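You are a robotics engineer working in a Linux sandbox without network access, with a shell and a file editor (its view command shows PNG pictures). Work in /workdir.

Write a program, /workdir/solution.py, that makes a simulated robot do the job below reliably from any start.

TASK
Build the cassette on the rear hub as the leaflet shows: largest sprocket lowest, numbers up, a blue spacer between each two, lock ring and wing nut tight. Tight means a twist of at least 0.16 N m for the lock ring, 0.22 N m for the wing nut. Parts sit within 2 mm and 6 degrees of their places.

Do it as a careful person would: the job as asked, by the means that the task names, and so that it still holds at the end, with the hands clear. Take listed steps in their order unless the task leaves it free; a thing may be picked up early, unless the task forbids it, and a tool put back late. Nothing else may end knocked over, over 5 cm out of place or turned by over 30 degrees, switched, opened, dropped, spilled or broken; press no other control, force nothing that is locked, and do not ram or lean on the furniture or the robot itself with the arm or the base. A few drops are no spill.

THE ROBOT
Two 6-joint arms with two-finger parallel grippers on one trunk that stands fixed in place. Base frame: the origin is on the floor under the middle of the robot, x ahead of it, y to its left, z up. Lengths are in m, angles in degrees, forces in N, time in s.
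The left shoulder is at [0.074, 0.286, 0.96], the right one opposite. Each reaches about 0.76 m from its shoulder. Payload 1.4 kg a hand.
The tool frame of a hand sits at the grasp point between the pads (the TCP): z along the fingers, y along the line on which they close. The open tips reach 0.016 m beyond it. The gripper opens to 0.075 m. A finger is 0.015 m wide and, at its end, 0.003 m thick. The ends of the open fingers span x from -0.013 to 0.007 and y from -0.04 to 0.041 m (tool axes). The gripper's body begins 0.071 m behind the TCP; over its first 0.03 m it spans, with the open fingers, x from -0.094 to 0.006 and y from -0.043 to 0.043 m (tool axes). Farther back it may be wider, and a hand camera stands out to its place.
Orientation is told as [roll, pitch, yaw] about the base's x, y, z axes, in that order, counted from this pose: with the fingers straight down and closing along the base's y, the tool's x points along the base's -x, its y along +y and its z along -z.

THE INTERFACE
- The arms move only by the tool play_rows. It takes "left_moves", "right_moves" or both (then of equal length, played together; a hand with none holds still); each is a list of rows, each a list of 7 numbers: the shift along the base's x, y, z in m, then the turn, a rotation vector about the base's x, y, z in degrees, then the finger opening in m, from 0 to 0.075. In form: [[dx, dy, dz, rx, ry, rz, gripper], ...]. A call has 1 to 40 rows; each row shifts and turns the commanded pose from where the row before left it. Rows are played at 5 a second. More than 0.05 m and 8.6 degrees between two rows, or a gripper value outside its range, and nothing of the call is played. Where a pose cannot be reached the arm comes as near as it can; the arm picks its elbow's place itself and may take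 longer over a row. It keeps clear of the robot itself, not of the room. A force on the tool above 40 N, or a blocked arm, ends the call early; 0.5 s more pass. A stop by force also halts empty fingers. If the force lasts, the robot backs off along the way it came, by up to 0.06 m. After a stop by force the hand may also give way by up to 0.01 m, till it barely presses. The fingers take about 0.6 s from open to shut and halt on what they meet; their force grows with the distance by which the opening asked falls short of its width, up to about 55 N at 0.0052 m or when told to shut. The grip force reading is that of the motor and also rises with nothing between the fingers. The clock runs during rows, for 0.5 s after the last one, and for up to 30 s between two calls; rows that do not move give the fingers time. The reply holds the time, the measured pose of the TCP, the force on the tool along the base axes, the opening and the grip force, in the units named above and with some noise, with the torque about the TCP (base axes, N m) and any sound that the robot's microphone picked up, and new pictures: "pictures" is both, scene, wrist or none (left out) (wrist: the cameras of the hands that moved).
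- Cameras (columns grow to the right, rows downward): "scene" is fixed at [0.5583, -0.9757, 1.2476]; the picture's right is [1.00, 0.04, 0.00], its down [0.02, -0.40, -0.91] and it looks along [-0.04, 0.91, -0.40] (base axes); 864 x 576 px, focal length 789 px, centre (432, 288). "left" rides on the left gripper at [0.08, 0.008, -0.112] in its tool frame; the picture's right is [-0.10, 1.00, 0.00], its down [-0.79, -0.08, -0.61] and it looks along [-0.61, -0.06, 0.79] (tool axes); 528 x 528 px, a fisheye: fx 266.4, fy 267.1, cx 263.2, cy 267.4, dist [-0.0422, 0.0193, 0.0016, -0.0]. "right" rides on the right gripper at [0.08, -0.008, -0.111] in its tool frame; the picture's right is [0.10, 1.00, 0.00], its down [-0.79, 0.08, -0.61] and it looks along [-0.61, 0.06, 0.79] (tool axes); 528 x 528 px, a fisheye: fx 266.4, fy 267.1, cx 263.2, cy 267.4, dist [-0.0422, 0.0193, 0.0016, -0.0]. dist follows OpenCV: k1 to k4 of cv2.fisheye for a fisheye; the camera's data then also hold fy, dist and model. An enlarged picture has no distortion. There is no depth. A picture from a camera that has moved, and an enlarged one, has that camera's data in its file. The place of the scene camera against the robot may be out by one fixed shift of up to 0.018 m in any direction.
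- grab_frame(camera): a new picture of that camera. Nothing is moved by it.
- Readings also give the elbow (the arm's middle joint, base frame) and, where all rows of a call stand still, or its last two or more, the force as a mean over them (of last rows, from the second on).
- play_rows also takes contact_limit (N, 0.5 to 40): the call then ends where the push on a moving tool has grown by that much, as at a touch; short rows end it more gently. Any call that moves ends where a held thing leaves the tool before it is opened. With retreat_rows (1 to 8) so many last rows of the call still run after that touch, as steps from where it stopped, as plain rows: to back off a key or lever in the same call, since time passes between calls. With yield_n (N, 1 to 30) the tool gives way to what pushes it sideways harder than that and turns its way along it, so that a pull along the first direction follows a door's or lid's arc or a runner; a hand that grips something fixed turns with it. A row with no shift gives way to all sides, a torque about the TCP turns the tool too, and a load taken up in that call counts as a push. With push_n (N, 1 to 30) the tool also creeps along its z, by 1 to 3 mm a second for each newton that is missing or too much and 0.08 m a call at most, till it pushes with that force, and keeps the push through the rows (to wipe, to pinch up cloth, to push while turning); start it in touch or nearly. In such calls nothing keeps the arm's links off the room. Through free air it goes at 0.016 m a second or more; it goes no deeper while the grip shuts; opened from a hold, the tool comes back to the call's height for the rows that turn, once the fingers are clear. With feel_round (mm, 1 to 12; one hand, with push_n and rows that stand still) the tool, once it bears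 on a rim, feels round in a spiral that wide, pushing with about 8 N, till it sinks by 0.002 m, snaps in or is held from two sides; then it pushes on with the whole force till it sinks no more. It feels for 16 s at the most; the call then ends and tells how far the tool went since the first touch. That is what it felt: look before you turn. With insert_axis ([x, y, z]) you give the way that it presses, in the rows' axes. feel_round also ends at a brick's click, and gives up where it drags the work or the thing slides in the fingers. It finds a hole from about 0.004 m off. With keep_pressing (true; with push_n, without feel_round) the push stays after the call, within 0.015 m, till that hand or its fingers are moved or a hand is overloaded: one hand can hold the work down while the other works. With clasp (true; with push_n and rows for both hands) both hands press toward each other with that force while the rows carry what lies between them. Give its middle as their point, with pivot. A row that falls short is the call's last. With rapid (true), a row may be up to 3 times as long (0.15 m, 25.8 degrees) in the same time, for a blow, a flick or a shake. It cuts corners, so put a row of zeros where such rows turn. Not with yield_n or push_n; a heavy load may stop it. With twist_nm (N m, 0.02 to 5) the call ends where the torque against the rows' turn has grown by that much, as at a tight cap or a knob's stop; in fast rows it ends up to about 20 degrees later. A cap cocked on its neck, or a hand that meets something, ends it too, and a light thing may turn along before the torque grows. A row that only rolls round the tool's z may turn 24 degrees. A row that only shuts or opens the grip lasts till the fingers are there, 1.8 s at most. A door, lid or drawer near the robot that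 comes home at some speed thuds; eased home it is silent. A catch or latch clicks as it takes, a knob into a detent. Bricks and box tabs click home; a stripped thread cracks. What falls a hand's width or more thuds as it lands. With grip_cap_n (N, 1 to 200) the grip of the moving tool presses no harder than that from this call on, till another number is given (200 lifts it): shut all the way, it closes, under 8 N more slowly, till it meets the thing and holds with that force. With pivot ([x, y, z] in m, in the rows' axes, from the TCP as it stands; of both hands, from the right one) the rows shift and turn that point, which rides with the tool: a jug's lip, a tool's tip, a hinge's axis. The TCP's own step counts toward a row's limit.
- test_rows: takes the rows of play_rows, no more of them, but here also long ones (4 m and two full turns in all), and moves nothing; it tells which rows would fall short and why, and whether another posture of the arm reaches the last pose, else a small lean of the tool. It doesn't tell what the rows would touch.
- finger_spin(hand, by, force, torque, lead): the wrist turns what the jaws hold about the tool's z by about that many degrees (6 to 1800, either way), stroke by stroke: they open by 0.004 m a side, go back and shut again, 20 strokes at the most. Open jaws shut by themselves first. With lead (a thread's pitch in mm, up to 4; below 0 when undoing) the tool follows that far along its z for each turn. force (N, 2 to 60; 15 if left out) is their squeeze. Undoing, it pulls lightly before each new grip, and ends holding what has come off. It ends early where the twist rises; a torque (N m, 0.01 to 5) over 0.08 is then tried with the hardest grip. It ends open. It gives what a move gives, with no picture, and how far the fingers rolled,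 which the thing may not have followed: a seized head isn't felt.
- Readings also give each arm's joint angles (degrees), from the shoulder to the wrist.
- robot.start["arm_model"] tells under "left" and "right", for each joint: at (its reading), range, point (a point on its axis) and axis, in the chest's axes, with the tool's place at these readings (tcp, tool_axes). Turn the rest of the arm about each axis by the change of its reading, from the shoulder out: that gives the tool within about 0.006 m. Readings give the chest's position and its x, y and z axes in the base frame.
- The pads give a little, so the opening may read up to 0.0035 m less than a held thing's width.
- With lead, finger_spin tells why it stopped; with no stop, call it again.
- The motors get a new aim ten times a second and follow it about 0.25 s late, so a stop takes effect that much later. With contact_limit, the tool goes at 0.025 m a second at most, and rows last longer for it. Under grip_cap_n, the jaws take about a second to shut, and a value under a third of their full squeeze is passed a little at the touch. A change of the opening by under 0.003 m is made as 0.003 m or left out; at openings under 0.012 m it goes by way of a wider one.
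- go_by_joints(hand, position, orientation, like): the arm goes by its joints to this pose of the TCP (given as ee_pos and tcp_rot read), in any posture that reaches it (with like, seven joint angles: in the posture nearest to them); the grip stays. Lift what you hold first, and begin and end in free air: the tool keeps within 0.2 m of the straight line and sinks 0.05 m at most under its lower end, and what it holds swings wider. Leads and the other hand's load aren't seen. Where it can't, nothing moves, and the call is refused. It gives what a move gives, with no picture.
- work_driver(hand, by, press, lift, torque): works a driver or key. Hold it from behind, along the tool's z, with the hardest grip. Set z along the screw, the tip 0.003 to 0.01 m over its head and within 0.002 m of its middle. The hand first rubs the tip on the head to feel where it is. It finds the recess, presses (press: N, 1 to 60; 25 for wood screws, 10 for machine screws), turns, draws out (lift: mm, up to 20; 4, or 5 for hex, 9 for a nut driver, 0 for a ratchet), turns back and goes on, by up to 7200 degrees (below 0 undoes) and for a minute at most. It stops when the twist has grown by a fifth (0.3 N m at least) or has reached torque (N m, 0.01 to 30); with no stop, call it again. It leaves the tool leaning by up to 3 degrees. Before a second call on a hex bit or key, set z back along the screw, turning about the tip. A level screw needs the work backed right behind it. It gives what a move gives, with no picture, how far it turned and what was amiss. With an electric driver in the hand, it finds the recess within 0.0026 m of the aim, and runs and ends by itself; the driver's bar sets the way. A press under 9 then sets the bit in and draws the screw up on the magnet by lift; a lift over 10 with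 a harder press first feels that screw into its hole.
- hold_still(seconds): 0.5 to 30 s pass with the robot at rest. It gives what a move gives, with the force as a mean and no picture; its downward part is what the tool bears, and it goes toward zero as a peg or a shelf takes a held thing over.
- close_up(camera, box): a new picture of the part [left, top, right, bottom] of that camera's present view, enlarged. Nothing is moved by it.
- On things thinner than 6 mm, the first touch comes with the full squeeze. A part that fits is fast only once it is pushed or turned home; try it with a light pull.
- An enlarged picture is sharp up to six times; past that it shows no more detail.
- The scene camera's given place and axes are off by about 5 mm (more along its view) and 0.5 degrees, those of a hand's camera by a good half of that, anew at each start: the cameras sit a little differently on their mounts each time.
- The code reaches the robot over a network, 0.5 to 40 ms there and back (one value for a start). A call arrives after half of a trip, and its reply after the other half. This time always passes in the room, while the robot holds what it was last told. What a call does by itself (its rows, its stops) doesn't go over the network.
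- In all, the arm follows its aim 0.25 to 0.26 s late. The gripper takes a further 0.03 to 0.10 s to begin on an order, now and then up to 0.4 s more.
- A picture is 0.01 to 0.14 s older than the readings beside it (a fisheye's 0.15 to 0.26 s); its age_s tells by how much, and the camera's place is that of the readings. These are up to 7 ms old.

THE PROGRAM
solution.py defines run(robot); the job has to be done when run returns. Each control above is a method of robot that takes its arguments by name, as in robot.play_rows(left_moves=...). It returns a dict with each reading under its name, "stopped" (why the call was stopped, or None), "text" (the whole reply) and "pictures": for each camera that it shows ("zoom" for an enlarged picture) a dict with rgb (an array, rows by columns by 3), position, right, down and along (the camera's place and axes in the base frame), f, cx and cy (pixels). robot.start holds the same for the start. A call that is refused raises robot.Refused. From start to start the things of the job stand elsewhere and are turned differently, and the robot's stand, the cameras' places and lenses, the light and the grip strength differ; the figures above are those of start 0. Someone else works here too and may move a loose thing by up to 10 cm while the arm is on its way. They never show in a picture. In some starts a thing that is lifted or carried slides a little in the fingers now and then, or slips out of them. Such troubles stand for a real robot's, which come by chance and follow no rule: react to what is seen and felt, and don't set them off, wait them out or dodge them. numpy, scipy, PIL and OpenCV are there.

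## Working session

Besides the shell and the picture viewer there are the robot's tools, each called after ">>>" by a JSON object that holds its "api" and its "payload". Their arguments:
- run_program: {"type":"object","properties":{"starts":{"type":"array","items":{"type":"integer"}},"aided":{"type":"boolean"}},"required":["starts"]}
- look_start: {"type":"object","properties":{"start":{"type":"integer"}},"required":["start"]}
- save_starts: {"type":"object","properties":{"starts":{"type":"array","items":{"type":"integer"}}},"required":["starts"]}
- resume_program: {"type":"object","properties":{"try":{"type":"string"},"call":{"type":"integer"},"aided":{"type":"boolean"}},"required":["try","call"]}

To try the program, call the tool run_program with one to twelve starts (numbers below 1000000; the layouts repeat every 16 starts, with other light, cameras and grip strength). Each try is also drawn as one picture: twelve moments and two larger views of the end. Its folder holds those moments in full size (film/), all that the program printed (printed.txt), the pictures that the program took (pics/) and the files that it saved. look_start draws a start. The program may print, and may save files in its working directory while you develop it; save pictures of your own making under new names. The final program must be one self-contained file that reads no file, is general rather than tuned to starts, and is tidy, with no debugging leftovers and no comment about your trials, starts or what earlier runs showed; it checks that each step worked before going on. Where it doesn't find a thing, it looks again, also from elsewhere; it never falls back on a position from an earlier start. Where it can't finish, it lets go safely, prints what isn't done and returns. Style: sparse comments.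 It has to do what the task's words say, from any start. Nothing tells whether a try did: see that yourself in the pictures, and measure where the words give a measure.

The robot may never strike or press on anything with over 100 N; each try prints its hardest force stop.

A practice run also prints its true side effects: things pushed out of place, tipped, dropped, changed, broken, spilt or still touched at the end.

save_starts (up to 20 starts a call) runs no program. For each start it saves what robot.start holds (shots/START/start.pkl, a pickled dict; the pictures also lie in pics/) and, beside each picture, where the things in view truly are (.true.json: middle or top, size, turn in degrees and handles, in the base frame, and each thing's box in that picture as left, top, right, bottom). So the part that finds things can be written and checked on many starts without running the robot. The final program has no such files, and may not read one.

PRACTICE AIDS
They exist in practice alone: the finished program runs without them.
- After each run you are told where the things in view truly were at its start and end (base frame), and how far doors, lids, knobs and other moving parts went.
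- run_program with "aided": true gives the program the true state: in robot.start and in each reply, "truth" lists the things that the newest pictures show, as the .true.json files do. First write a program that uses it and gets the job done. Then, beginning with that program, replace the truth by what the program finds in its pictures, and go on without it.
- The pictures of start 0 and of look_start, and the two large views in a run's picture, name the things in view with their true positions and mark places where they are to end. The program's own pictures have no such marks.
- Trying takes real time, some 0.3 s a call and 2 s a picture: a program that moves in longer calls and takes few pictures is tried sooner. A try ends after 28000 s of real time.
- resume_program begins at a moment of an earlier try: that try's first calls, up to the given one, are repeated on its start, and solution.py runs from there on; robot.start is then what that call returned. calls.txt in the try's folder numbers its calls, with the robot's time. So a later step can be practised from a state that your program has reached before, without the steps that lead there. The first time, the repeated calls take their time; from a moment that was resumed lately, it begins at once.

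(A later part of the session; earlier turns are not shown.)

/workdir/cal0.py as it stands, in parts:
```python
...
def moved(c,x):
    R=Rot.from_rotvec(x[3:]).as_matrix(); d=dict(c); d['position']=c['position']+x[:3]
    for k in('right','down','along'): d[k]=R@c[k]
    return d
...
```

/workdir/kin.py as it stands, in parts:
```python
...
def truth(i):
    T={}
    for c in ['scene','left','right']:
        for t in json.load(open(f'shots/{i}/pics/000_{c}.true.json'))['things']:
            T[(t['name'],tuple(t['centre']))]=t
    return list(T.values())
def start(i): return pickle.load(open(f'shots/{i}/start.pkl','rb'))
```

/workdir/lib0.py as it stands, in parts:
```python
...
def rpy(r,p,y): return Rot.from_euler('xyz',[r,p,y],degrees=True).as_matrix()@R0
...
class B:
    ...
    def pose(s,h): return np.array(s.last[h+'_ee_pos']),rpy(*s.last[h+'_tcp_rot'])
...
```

View /workdir/pics/a.png

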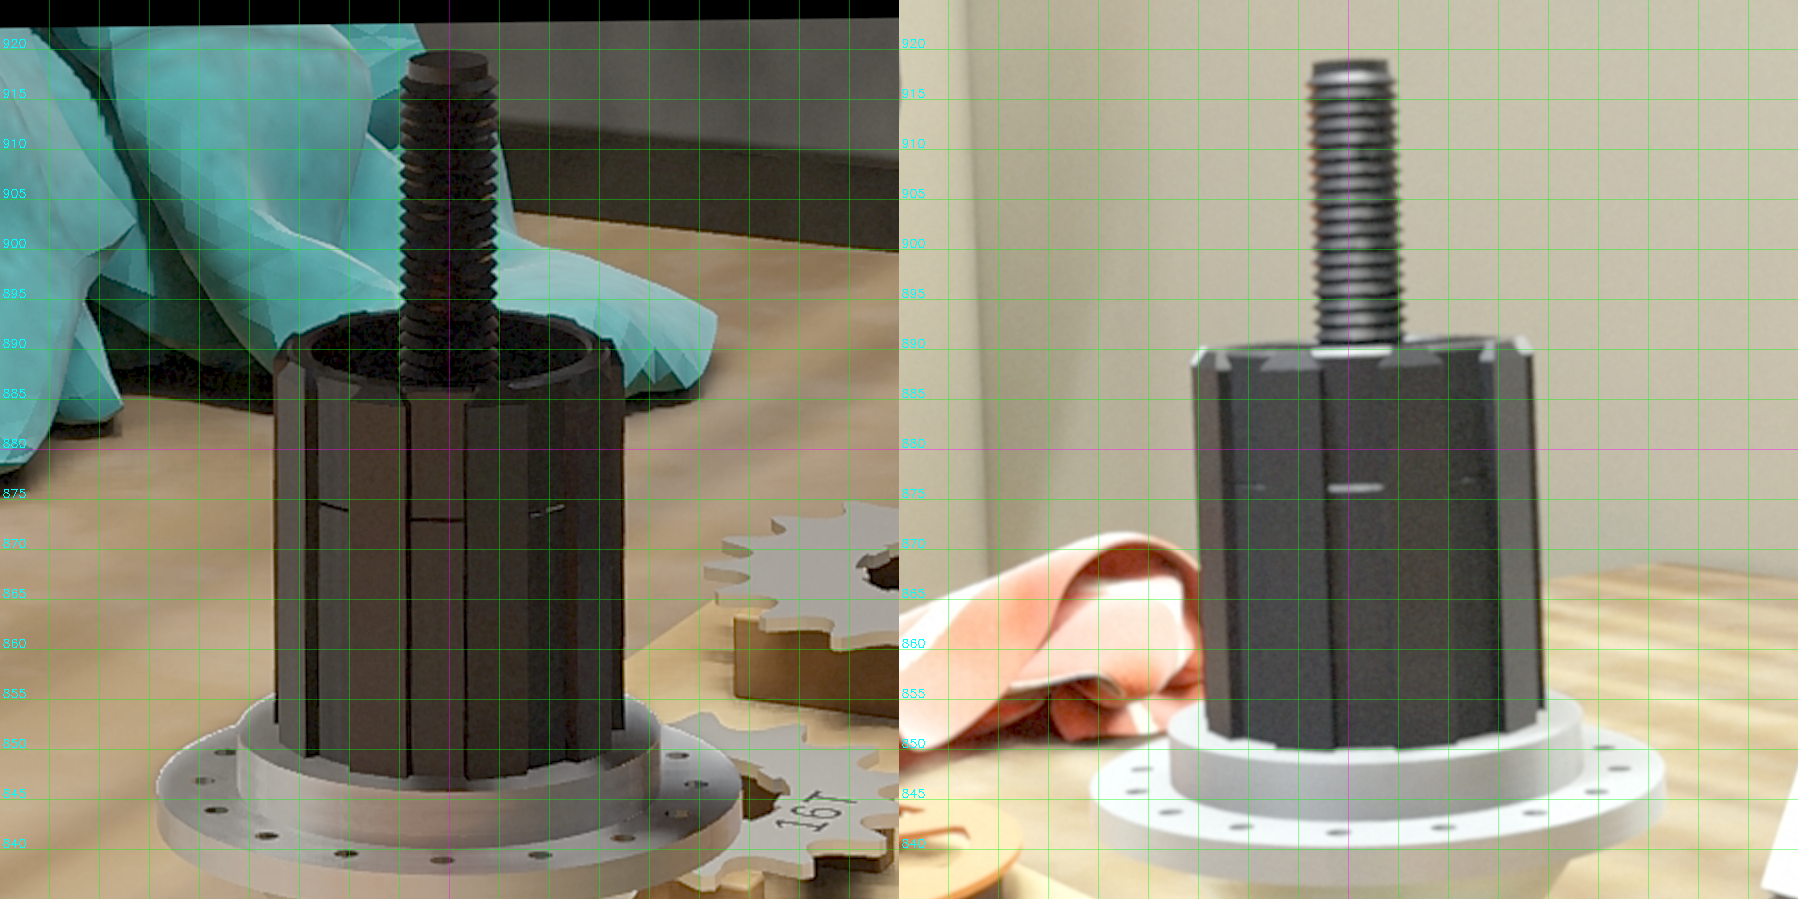

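View /workdir/pics/b.png

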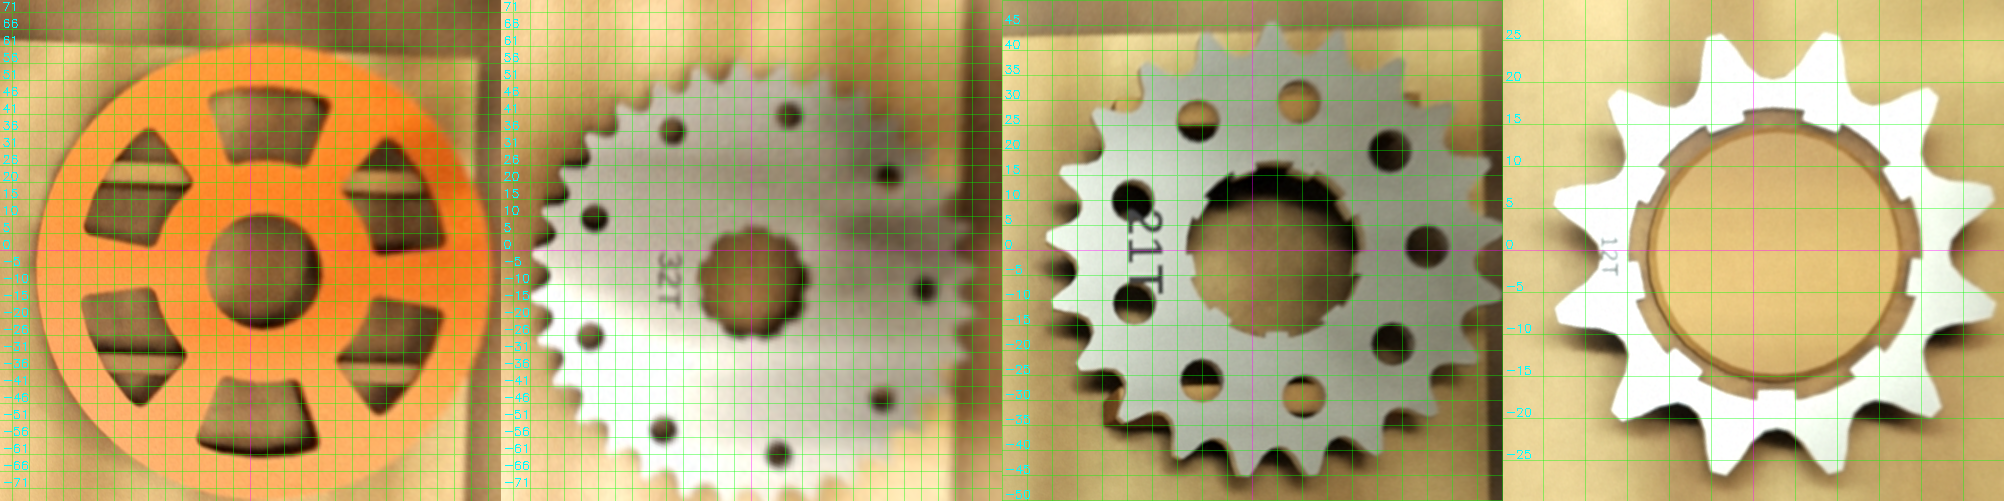

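```bash
cd /workdir
mkdir -p src; cat > src/a_kin.py <<'E'
"""Builds the cassette on the rear hub. Lengths are in metres, angles in degrees."""
import itertools

import cv2
import numpy as np

MM = 0.001
X, Y, Z = np.eye(3)
HANDS = ("left", "right")
OTHER = {"left": "right", "right": "left"}
SIDE = {"left": 1.0, "right": -1.0}


class Failed(Exception):
    """A step did not work."""


# ---------------------------------------------------------------- geometry

def norm(v):
    return float(np.linalg.norm(v))


def unit(v):
    return v / (np.linalg.norm(v, axis=-1, keepdims=True) + 1e-12)


def sin(a):
    return np.sin(np.radians(a))


def cos(a):
    return np.cos(np.radians(a))


def atan(y, x):
    return np.degrees(np.arctan2(y, x))


def wrap(a, period=360.0):
    return (a + period / 2) % period - period / 2


def heading(a):
    return np.stack([cos(a), sin(a), 0.0 * np.asarray(a)], -1)


def azimuth(v):
    return atan(v[1], v[0])


def rot(v):
    return cv2.Rodrigues(np.radians(np.asarray(v, float)))[0]


def rotvec(m):
    v = np.array([m[2, 1] - m[1, 2], m[0, 2] - m[2, 0], m[1, 0] - m[0, 1]]) / 2
    angle = atan(norm(v), (np.trace(m) - 1) / 2)
    return unit(v) * angle if angle < 170 else np.degrees(cv2.Rodrigues(m)[0].ravel())


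def swing(a, b):
    """The shortest turn that brings direction a to direction b."""
    c = np.cross(a, b)
    return rot(unit(c) * atan(norm(c), a @ b))


class Pose:
    def __init__(self, p=(0.0, 0.0, 0.0), R=None):
        self.p = np.array(p, float)
        self.R = np.eye(3) if R is None else np.array(R, float)

    def __matmul__(self, other):
        if isinstance(other, Pose):
            return Pose(self.p + self.R @ other.p, self.R @ other.R)
        return np.asarray(other) @ self.R.T + self.p

    @property
    def inv(self):
        return Pose(-self.R.T @ self.p, self.R.T)

    @property
    def yaw(self):
        return azimuth(swing(self.R[:, 2], Z) @ self.R[:, 0])

    @property
    def tilt(self):
        return atan(norm(self.R[:2, 2]), self.R[2, 2])

    def shifted(self, d):
        return Pose(self.p + d, self.R)

    def turned(self, v, about=None):
        m = rot(v)
        about = self.p if about is None else about
        return Pose(about + m @ (self.p - about), m @ self.R)


def flat(p, yaw=0.0):
    return Pose(p, rot(Z * yaw))


DOWN = np.diag([-1.0, 1.0, -1.0])


def attitude(bearing, lean, roll=0.0):
    """Tool axes: fingers leaning forward from straight down, toward a bearing."""
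    return rot(Z * bearing) @ rot(-Y * lean) @ DOWN @ rot(Z * roll)


# ---------------------------------------------------------------- the arm's joints

UPPER, FORE, FORE_RISE, LINK, SHOULDER_OUT = 0.264, 0.2523, 13.76, 0.074, 0.02
WRIST = np.array([-0.044, 0.0, -0.1663])
LOW = np.array([-140.0, -88, 14, -88, -80, -118])
HIGH = np.array([140.0, 118, 175, 88, 80, 118])


def forward(base, q):
    """TCP pose, and the shoulder, elbow and two wrist points."""
    out, fore, pitch = heading(q[0]), FORE_RISE + 90 - q[1] - q[2], q[1] + q[2] + q[3] - 90
    shoulder = base + SHOULDER_OUT * out
    elbow = shoulder + UPPER * (sin(q[1]) * out + cos(q[1]) * Z)
    bend = elbow + FORE * (cos(fore) * out + sin(fore) * Z)
    wrist = bend + LINK * (cos(pitch) * out - sin(pitch) * Z)
    R = attitude(q[0], 90 - pitch) @ rot(-X * q[4]) @ rot(Z * q[5])
    return Pose(wrist - R @ WRIST, R), np.array([shoulder, elbow, bend, wrist])


def inverse(base, pose):
    """Joint angles for a TCP pose, and how many degrees they have to spare."""
    w = pose @ WRIST - base
    bearing = azimuth(w)
    out, along = heading(bearing), pose.R[:, 2]
    pitch = atan(-along[2], along @ out)
    r = norm(w[:2]) - SHOULDER_OUT - LINK * cos(pitch)
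    h = w[2] + LINK * sin(pitch)
    c = (r * r + h * h - UPPER ** 2 - FORE ** 2) / (2 * UPPER * FORE)
    knee = np.degrees(np.arccos(np.clip(c, -1, 1)))
    lift = atan(r, h) - atan(FORE * sin(knee), UPPER + FORE * cos(knee))
    m = attitude(bearing, 90 - pitch).T @ pose.R
    q = np.array([bearing, lift, knee + FORE_RISE, pitch - lift - knee - FORE_RISE + 90,
                  atan(m[1, 2], m[2, 2]), atan(-m[0, 1], m[0, 0])])
    return q, min((q - LOW).min(), (HIGH - q).min(), (knee - 20) / 2 - 200 * max(0, c - 1))
E
cat > t1.py <<'E'
exec(open('src/a_kin.py').read())
from kin import truth,start
from lib0 import rpy
np.set_printoptions(precision=1,suppress=True,linewidth=170)
B={'left':np.array([0.06,0.3,0.96]),'right':np.array([0.06,-0.3,0.96])}
for i in (0,5):
  s=start(i)
  for h in HANDS:
    P=Pose(s[h+'_ee_pos'],rpy(*s[h+'_tcp_rot'])); q,m=inverse(B[h],P); print(q,s[h+'_joint angles'],(forward(B[h],q)[0].p-P.p)*1000,rotvec(forward(B[h],q)[0].R@P.R.T))
P=Pose([0.5,0.2,0.85],attitude(40,70,80)); q,m=inverse(B['left'],P);print(q,(forward(B['left'],q)[0].p-P.p)*1000,rotvec(forward(B['left'],q)[0].R@P.R.T))
def rng(l):
    if not l: return '-'
    o=[];a=l[0];p=a
    for x in l[1:]+[999]:
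        if x!=p+5: o.append(f'{a}..{p}');a=x
        p=x
    return ','.join(o)
for i in (0,1,2,4,6,7,8,13,15):
    T={t['name'].split(' ')[0]:t for t in truth(i)}
    hub=np.array(T['rear']['centre'])
    print('start',i,hub[:2]*1000)
    for n,h in (('spoke','left'),('thirty-two','left'),('twenty-eight','left'),('twenty-four','left'),('twenty-one','right'),('eighteen','right'),('sixteen','right')):
        C=np.array(T[n]['centre']);R=T[n]['size'][1]/2; o=[]
        for roll in (90,-90):
            pk=[a for a in range(-150,150,5) if all(inverse(B[h],Pose(C-heading(a)*(R+d)+Z*z,attitude(a,52,roll)))[1]>3 for d,z in((0,0),(0.03,0.04)))]
            pl=[a for a in range(-150,150,5) if all(inverse(B[h],Pose(np.r_[hub[:2],z]-heading(a)*(R+d),attitude(a,90,roll)))[1]>3 for d,z in((0,0.87),(0,0.94),(0.03,0.88)))]
            o.append(f'roll {roll}: pick {rng(pk):22s} place {rng(pl):22s}')
        print('  %-13s'%n,*o)
E
python3 t1.py
```

```text
[-45.5  20.5  73.9  85.2   0.1 -45.3] [45.5, 20.5, 0.0, 73.9, 85.3, 90.1, 45.3] [-0.  0.  0.] [ 0.  0. -0.]
[-44.1   3.3  95.3  80.6  -0.6 -44.1] [-44.1, 3.2, 0.0, 95.4, 80.6, 90.6, -44.1] [-0.  0.  0.] [0. 0. 0.]
[-30.1  14.4  87.3  78.4  -0.3 -30.1] [30.2, 14.4, 0.0, 87.3, 78.4, 89.7, 30.2] [ 0.  0. -0.] [0. 0. 0.]
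[32.1 17.6 83.4 78.9 -0.2 32. ] [32.1, 17.6, 0.0, 83.3, 78.9, 90.2, 32.0] [ 0. -0.  0.] [-0.  0.  0.]
[-33.5  42.8 107.   -7.7  64.3  30.9] [-0.  0.  0.] [0. 0. 0.]
start 0 [544.   0.]
  spoke         roll 90: pick -20..55                place -80..-80,-5..15        roll -90: pick -50..30                place -80..-60,15..15       
  thirty-two    roll 90: pick -35..40                place -80..-80,-5..15        roll -90: pick -60..15                place -80..-60,15..15       
  twenty-eight  roll 90: pick -15..85                place -80..-80,-5..15        roll -90: pick -70..30                place -80..-60,15..20       
  twenty-four   roll 90: pick -40..60                place -80..-80,-5..15        roll -90: pick -95..5                 place -80..-60,15..20       
  twenty-one    roll 90: pick -10..70                place -20..-15,55..80        roll -90: pick -35..40                place -15..5,75..85         
  eighteen      roll 90: pick -35..50                place -20..-15,55..80        roll -90: pick -65..20                place -20..10,75..85        
  sixteen       roll 90: pick -20..60                place -20..-10,55..80        roll -90: pick -50..30                place -20..10,75..85        
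start 1 [540.  50.]
  spoke         roll 90: pick -10..75                place 10..15                 roll -90: pick -50..35                place -70..-65              
  thirty-two    roll 90: pick -30..60                place 5..20                  roll -90: pick -70..15                place -75..-60              
  twenty-eight  roll 90: pick 25..105                place 5..20                  roll -90: pick -65..15                place -75..-60              
  twenty-four   roll 90: pick 10..85                 place 5..20                  roll -90: pick -95..-20               place -75..-60              
  twenty-one    roll 90: pick -5..70                 place -15..0,55..85          roll -90: pick -30..45                place -15..20,75..90        
  eighteen      roll 90: pick -30..55                place -15..0,50..85          roll -90: pick -60..25                place -15..20,70..90        
  sixteen       roll 90: pick -15..65                place -15..0,50..85          roll -90: pick -45..35                place -15..25,70..90        
start 2 [490. 200.]
  spoke         roll 90: pick 0..80                  place -                      roll -90: pick -30..50                place -                     
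  thirty-two    roll 90: pick -15..70                place -                      roll -90: pick -55..30                place -                     
  twenty-eight  roll 90: pick 10..110                place -                      roll -90: pick -45..55                place -                     
  twenty-four   roll 90: pick 20..100                place -                      roll -90: pick -75..5                 place -                     
  twenty-one    roll 90: pick 10..80                 place -5..95                 roll -90: pick -10..60                place 0..105                
  eighteen      roll 90: pick -10..80                place -5..95                 roll -90: pick -50..40                place 0..105                
  sixteen       roll 90: pick 0..80                  place -5..95                 roll -90: pick -30..50                place 5..105                
start 4 [440. 150.]
  spoke         roll 90: pick 0..95                  place -                      roll -90: pick -50..45                place -                     
  thirty-two    roll 90: pick -20..80                place -                      roll -90: pick -75..25                place -                     
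  twenty-eight  roll 90: pick 50..125                place -                      roll -90: pick -55..15                place -                     
  twenty-four   roll 90: pick -110..-110,25..105     place -                      roll -90: pick -100..-20,115..115     place -                     
  twenty-one    roll 90: pick 10..95                 place 0..10,70..100          roll -90: pick -25..60                place 0..30,90..100         
  eighteen      roll 90: pick -15..85                place -5..10,65..100         roll -90: pick -65..35                place 0..35,90..105         
  sixteen       roll 90: pick 0..90                  place -5..15,65..100         roll -90: pick -45..50                place 0..35,85..105         
start 6 [575. 150.]
  spoke         roll 90: pick -5..75                 place 20..30                 roll -90: pick -40..40                place -60..-50              
  thirty-two    roll 90: pick -20..65                place 20..30                 roll -90: pick -65..25                place -60..-50              
  twenty-eight  roll 90: pick 5..110                 place 20..30                 roll -90: pick -55..50                place -60..-50              
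  twenty-four   roll 90: pick 20..95                 place 20..30                 roll -90: pick -85..-10               place -65..-50              
  twenty-one    roll 90: pick 0..65                  place -15..80                roll -90: pick -10..55                place 0..95                 
  eighteen      roll 90: pick -20..60                place -15..80                roll -90: pick -45..35                place 0..95                 
  sixteen       roll 90: pick -10..65                place -15..80                roll -90: pick -25..45                place 0..95                 
start 7 [390. 150.]
  spoke         roll 90: pick 5..105                 place -                      roll -90: pick -50..45                place -                     
  thirty-two    roll 90: pick 20..90                 place -                      roll -90: pick -80..-10               place -                     
  twenty-eight  roll 90: pick 65..140                place -                      roll -90: pick -50..25                place -                     
  twenty-four   roll 90: pick -115..-80,40..140      place -                      roll -90: pick -105..-5,110..145      place -                     
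  twenty-one    roll 90: pick 10..95                 place 5..5,80..100           roll -90: pick -25..60                place 5..25,100..105        
  eighteen      roll 90: pick -15..85                place 0..5,80..105           roll -90: pick -65..35                place 5..25,100..105        
  sixteen       roll 90: pick 0..95                  place 0..5,80..105           roll -90: pick -45..50                place 5..30,100..105        
start 8 [440. 150.]
  spoke         roll 90: pick 0..95                  place -                      roll -90: pick -45..45                place -                     
  thirty-two    roll 90: pick -15..80                place -                      roll -90: pick -70..25                place -                     
  twenty-eight  roll 90: pick 50..125                place -                      roll -90: pick -55..20                place -                     
  twenty-four   roll 90: pick 30..105                place -                      roll -90: pick -90..-15               place -                     
  twenty-one    roll 90: pick 10..95                 place 0..10,70..100          roll -90: pick -25..60                place 0..30,90..100         
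  eighteen      roll 90: pick -15..85                place -5..10,65..100         roll -90: pick -65..35                place 0..35,90..105         
  sixteen       roll 90: pick 0..90                  place -5..15,65..100         roll -90: pick -45..50                place 0..35,85..105         
start 13 [490.  50.]
  spoke         roll 90: pick -15..70                place -                      roll -90: pick -50..35                place -                     
  thirty-two    roll 90: pick -30..50                place -                      roll -90: pick -65..15                place -                     
  twenty-eight  roll 90: pick -10..-10,15..95        place 15..15                 roll -90: pick -70..10                place -75..-75              
  twenty-four   roll 90: pick -35..70                place 10..15                 roll -90: pick -95..10                place -75..-70              
  twenty-one    roll 90: pick -5..80                 place -10..-10,70..85        roll -90: pick -35..50                place -10..10,90..90        
  eighteen      roll 90: pick -25..60                place -10..-10,65..90        roll -90: pick -65..25                place -10..10,90..90        
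  sixteen       roll 90: pick -15..75                place -15..-10,65..90        roll -90: pick -50..35                place -10..15,85..90        
start 15 [490. 200.]
  spoke         roll 90: pick 5..90                  place -                      roll -90: pick -40..50                place -                     
  thirty-two    roll 90: pick -15..80                place -                      roll -90: pick -65..30                place -                     
  twenty-eight  roll 90: pick 45..125                place -                      roll -90: pick -45..30                place -                     
  twenty-four   roll 90: pick 35..110                place -                      roll -90: pick -85..-10               place -                     
  twenty-one    roll 90: pick 10..80                 place -5..95                 roll -90: pick -10..60                place 0..105                
  eighteen      roll 90: pick -10..80                place -5..95                 roll -90: pick -50..40                place 0..105                
  sixteen       roll 90: pick 0..80                  place -5..95                 roll -90: pick -30..50                place 5..105                
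```

```bash
cd /workdir; cat > t2.py <<'E'
exec(open('src/a_kin.py').read())
from kin import truth,start
B={'left':np.array([0.06,0.3,0.96]),'right':np.array([0.06,-0.3,0.96])}
def rng(l):
    if not l: return '-'
    o=[];a=l[0];p=a
    for x in l[1:]+[999]:
        if x!=p+5: o.append(f'{a}..{p}');a=x
        p=x
    return ','.join(o)
for hub in ((.544,0),(.54,.05),(.49,.2),(.44,.15),(.575,.15),(.39,.15),(.49,.1),(.49,.05),(.44,.05)):
  for h in HANDS:
    o=[]
    for lean in ((93,90,87) if h=='right' else (88,86,84)):
        for roll in (90,-90):
            pl=[a for a in range(-150,150,5) if all(inverse(B[h],Pose(np.r_[hub,z]-heading(a)*(0.04+d),attitude(a,lean,roll)))[1]>2 for d,z in((0,0.882),(0,0.935),(0.015,0.888)))]
            o.append(f'{lean}/{roll}: {rng(pl):17s}')
    print(hub,h[0],*o)
E
python3 t2.py
```

```text
(0.544, 0) l 88/90: -85..-60,-25..20  88/-90: -85..-40,-5..25   86/90: -85..20           86/-90: -85..25           84/90: -85..20           84/-90: -85..20          
(0.544, 0) r 93/90: 60..85            93/-90: -20..5            90/90: -20..-5,45..85    90/-90: -20..15,70..85    87/90: -25..15,30..85    87/-90: -20..35,50..85   
(0.54, 0.05) l 88/90: -80..-65,-10..25  88/-90: -80..-45,10..25   86/90: -80..-55,-20..25  86/-90: -80..-35,0..25    84/90: -80..25           84/-90: -80..25          
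(0.54, 0.05) r 93/90: -20..-10,55..90   93/-90: -15..20,80..90    90/90: -20..10,40..90    90/-90: -15..35,60..90    87/90: -20..90           87/-90: -15..90          
(0.49, 0.2) l 88/90: 25..30            88/-90: -60..-55          86/90: -60..-60,20..30   86/-90: -60..-45,35..35   84/90: -60..-55,15..35   84/-90: -60..-40,30..35  
(0.49, 0.2) r 93/90: -10..95           93/-90: 0..105            90/90: -10..95           90/-90: 0..105            87/90: -10..100          87/-90: 0..105           
(0.44, 0.15) l 88/90: -                 88/-90: -65..-65          86/90: 15..20            86/-90: -65..-60          84/90: 10..20            84/-90: -65..-55,25..25  
(0.44, 0.15) r 93/90: -5..5,70..105     93/-90: -5..30,95..105    90/90: -5..20,55..105    90/-90: -5..45,80..105    87/90: -5..105           87/-90: -5..105          
(0.575, 0.15) l 88/90: -70..-55,5..35    88/-90: -65..-35,25..35   86/90: -70..-50,-5..35   86/-90: -70..-30,15..35   84/90: -70..-35,-15..35  84/-90: -70..-15,5..35   
(0.575, 0.15) r 93/90: -15..80           93/-90: 0..100            90/90: -15..85           90/-90: 0..100            87/90: -15..85           87/-90: 0..100           
(0.39, 0.15) l 88/90: -                 88/-90: -                 86/90: 15..15            86/-90: -                 84/90: 10..15            84/-90: -65..-60         
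(0.39, 0.15) r 93/90: 85..105           93/-90: 0..25             90/90: 0..10,75..105     90/-90: 0..35,95..105     87/90: 0..25,60..105     87/-90: 0..45,80..110    
(0.49, 0.1) l 88/90: -75..-75,10..20   88/-90: -70..-60,25..25   86/90: -75..-70,5..25    86/-90: -75..-55,20..25   84/90: -75..-65,-5..25   84/-90: -75..-45,15..25  
(0.49, 0.1) r 93/90: -10..-5,60..95    93/-90: -10..25,90..95    90/90: -10..15,50..95    90/-90: -10..35,70..100   87/90: -10..95           87/-90: -10..100         
(0.49, 0.05) l 88/90: -80..-80,0..20    88/-90: -80..-60,20..20   86/90: -80..-70,-5..20   86/-90: -80..-55,10..20   84/90: -80..-65,-15..20  84/-90: -80..-45,5..20   
(0.49, 0.05) r 93/90: 70..90            93/-90: -15..10           90/90: -15..-5,60..90    90/-90: -10..20,80..95    87/90: -15..10,50..90    87/-90: -15..30,70..95   
(0.44, 0.05) l 88/90: 5..15             88/-90: -80..-70          86/90: -80..-80,0..15    86/-90: -80..-65,15..15   84/90: -80..-75,-10..15  84/-90: -80..-60,10..15  
(0.44, 0.05) r 93/90: 90..90            93/-90: -5..-5            90/90: -10..-10,75..90   90/-90: -5..10,95..95     87/90: -10..0,65..95     87/-90: -5..20,85..95    
```

```bash
cd /workdir && ls -la && cat src/a_kin.py && cat lib0.py
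```

```text
total 76
drwxr-xr-x  7 agent agent 4096 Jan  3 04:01 .
drwxr-xr-x 22 root  root  4096 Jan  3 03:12 ..
-rw-r--r--  1 agent agent 2242 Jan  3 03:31 cal0.py
-rw-r--r--  1 agent agent 1629 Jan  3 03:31 cal1.py
-rw-r--r--  1 agent agent 1654 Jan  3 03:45 geo0.py
-rw-r--r--  1 agent agent 1769 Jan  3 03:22 kin.py
-rw-r--r--  1 agent agent 2500 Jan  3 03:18 lib0.py
-rw-r--r--  1 agent agent  729 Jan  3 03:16 mont.py
drwxr-xr-x  2 agent agent 4096 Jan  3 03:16 pics
drwxr-xr-x 10 agent agent 4096 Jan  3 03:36 runs
drwxr-xr-x 18 agent agent 4096 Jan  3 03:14 shots
-rw-r--r--  1 agent agent 4885 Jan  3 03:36 solution.py
drwxr-xr-x  2 agent agent 4096 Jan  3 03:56 src
drwxr-xr-x  3 agent agent 4096 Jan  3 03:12 start0
-rw-r--r--  1 agent agent 1597 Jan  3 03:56 t1.py
-rw-r--r--  1 agent agent  773 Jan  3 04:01 t2.py
-rw-r--r--  1 agent agent 1086 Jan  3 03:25 vis0.py
"""Builds the cassette on the rear hub. Lengths are in metres, angles in degrees."""
import itertools

import cv2
import numpy as np

MM = 0.001
X, Y, Z = np.eye(3)
HANDS = ("left", "right")
OTHER = {"left": "right", "right": "left"}
SIDE = {"left": 1.0, "right": -1.0}


class Failed(Exception):
    """A step did not work."""


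# ---------------------------------------------------------------- geometry

def norm(v):
    return float(np.linalg.norm(v))


def unit(v):
    return v / (np.linalg.norm(v, axis=-1, keepdims=True) + 1e-12)


def sin(a):
    return np.sin(np.radians(a))


def cos(a):
    return np.cos(np.radians(a))


def atan(y, x):
    return np.degrees(np.arctan2(y, x))


def wrap(a, period=360.0):
    return (a + period / 2) % period - period / 2


def heading(a):
    return np.stack([cos(a), sin(a), 0.0 * np.asarray(a)], -1)


def azimuth(v):
    return atan(v[1], v[0])


def rot(v):
    return cv2.Rodrigues(np.radians(np.asarray(v, float)))[0]


def rotvec(m):
    v = np.array([m[2, 1] - m[1, 2], m[0, 2] - m[2, 0], m[1, 0] - m[0, 1]]) / 2
    angle = atan(norm(v), (np.trace(m) - 1) / 2)
    return unit(v) * angle if angle < 170 else np.degrees(cv2.Rodrigues(m)[0].ravel())


def swing(a, b):
    """The shortest turn that brings direction a to direction b."""
    c = np.cross(a, b)
    return rot(unit(c) * atan(norm(c), a @ b))


class Pose:
    def __init__(self, p=(0.0, 0.0, 0.0), R=None):
        self.p = np.array(p, float)
        self.R = np.eye(3) if R is None else np.array(R, float)

    def __matmul__(self, other):
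        if isinstance(other, Pose):
            return Pose(self.p + self.R @ other.p, self.R @ other.R)
        return np.asarray(other) @ self.R.T + self.p

    @property
    def inv(self):
        return Pose(-self.R.T @ self.p, self.R.T)

    @property
    def yaw(self):
        return azimuth(swing(self.R[:, 2], Z) @ self.R[:, 0])

    @property
    def tilt(self):
        return atan(norm(self.R[:2, 2]), self.R[2, 2])

    def shifted(self, d):
        return Pose(self.p + d, self.R)

    def turned(self, v, about=None):
        m = rot(v)
        about = self.p if about is None else about
        return Pose(about + m @ (self.p - about), m @ self.R)


def flat(p, yaw=0.0):
    return Pose(p, rot(Z * yaw))


DOWN = np.diag([-1.0, 1.0, -1.0])


def attitude(bearing, lean, roll=0.0):
    """Tool axes: fingers leaning forward from straight down, toward a bearing."""
    return rot(Z * bearing) @ rot(-Y * lean) @ DOWN @ rot(Z * roll)


# ---------------------------------------------------------------- the arm's joints

UPPER, FORE, FORE_RISE, LINK, SHOULDER_OUT = 0.264, 0.2523, 13.76, 0.074, 0.02
WRIST = np.array([-0.044, 0.0, -0.1663])
LOW = np.array([-140.0, -88, 14, -88, -80, -118])
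HIGH = np.array([140.0, 118, 175, 88, 80, 118])


def forward(base, q):
    """TCP pose, and the shoulder, elbow and two wrist points."""
    out, fore, pitch = heading(q[0]), FORE_RISE + 90 - q[1] - q[2], q[1] + q[2] + q[3] - 90
    shoulder = base + SHOULDER_OUT * out
    elbow = shoulder + UPPER * (sin(q[1]) * out + cos(q[1]) * Z)
    bend = elbow + FORE * (cos(fore) * out + sin(fore) * Z)
    wrist = bend + LINK * (cos(pitch) * out - sin(pitch) * Z)
    R = attitude(q[0], 90 - pitch) @ rot(-X * q[4]) @ rot(Z * q[5])
    return Pose(wrist - R @ WRIST, R), np.array([shoulder, elbow, bend, wrist])


def inverse(base, pose):
    """Joint angles for a TCP pose, and how many degrees they have to spare."""
    w = pose @ WRIST - base
    bearing = azimuth(w)
    out, along = heading(bearing), pose.R[:, 2]
    pitch = atan(-along[2], along @ out)
    r = norm(w[:2]) - SHOULDER_OUT - LINK * cos(pitch)
    h = w[2] + LINK * sin(pitch)
    c = (r * r + h * h - UPPER ** 2 - FORE ** 2) / (2 * UPPER * FORE)
    knee = np.degrees(np.arccos(np.clip(c, -1, 1)))
    lift = atan(r, h) - atan(FORE * sin(knee), UPPER + FORE * cos(knee))
    m = attitude(bearing, 90 - pitch).T @ pose.R
    q = np.array([bearing, lift, knee + FORE_RISE, pitch - lift - knee - FORE_RISE + 90,
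                  atan(m[1, 2], m[2, 2]), atan(-m[0, 1], m[0, 0])])
    return q, min((q - LOW).min(), (HIGH - q).min(), (knee - 20) / 2 - 200 * max(0, c - 1))
import numpy as np, pickle
from PIL import Image
from scipy.spatial.transform import Rotation as Rot
R0=np.diag([-1.,1,-1])
def rpy(r,p,y): return Rot.from_euler('xyz',[r,p,y],degrees=True).as_matrix()@R0
def to_rpy(R): return Rot.from_matrix(R@R0).as_euler('xyz',degrees=True)
class B:
    def __init__(s,robot):
        s.r=robot; s.last=robot.start; s.g={h:min(0.075,robot.start[h+'_width']) for h in('left','right')}; s.n=0
    def pose(s,h): return np.array(s.last[h+'_ee_pos']),rpy(*s.last[h+'_tcp_rot'])
    def show(s,h,tag=''):
        r=s.last
        print(tag,'t',r['clock'],h,r[h+'_ee_pos'],r[h+'_tcp_rot'],'F',r[h+'_wrist_force'],'T',r[h+'_wrist_torque'],'w',r[h+'_width'],r[h+'_gripper_force'],'q',r[h+'_joint angles'],r['stopped'])
    def rows(s,h,rows,**k):
        s.last=s.r.play_rows(**{h+'_moves':[[float(x) for x in r] for r in rows]},**k); s.g[h]=rows[-1][6]; return s.last
    def rel(s,h,d,rv=(0,0,0),g=None,v=0.03,w=6,still=0,**k):
        d=np.array(d,float);rv=np.array(rv,float)
        n=int(max(1,np.ceil(np.linalg.norm(d)/v),np.ceil(np.linalg.norm(rv)/w)))
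        g=s.g[h] if g is None else g
        return s.rows(h,[list(d/n)+list(rv/n)+[g]]*n+[[0]*6+[g]]*still,**k)
    def go(s,h,p,R=None,**k):
        p0,Rc=s.pose(h)
        rv=(0,0,0) if R is None else Rot.from_matrix(R@Rc.T).as_rotvec(degrees=True)
        return s.rel(h,np.array(p)-p0,rv,**k)
    def save(s,name,pic):
        Image.fromarray(pic['rgb']).save(name+'.png'); pickle.dump({k:v for k,v in pic.items() if k!='rgb'}|{'read':{k:v for k,v in s.last.items() if k not in('pictures','text')}},open(name+'.pkl','wb'))
    def grab(s,name,cam):
        p=s.r.grab_frame(camera=cam)['pictures'][cam]; s.save(name,p); return p
    def zoom(s,name,cam,box):
        p=s.r.close_up(camera=cam,box=[int(round(b)) for b in box])['pictures']['zoom']; s.save(name,p); return p
    def zoom_at(s,name,cam,pic,P,half):
        u=proj(pic,P); 
        if cam=='scene': return s.zoom(name,cam,[u[0]-half*1.5,u[1]-half,u[0]+half*1.5,u[1]+half])
        return s.zoom(name,cam,[u[0]-half,u[1]-half,u[0]+half,u[1]+half])
def proj(c,P):
    d=np.asarray(P,float)-c['position']; x=d@c['right'];y=d@c['down'];z=d@c['along']
    if c.get('model')=='fisheye':
        r=np.hypot(x,y); t=np.arctan2(r,z); k=c['dist']; td=t*(1+k[0]*t**2+k[1]*t**4+k[2]*t**6+k[3]*t**8)
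        return np.stack([c['cx']+c['f']*td*x/(r+1e-12),c['cy']+c['fy']*td*y/(r+1e-12)],-1)
    return np.stack([c['cx']+c['f']*x/z,c['cy']+c['f']*y/z],-1)
```

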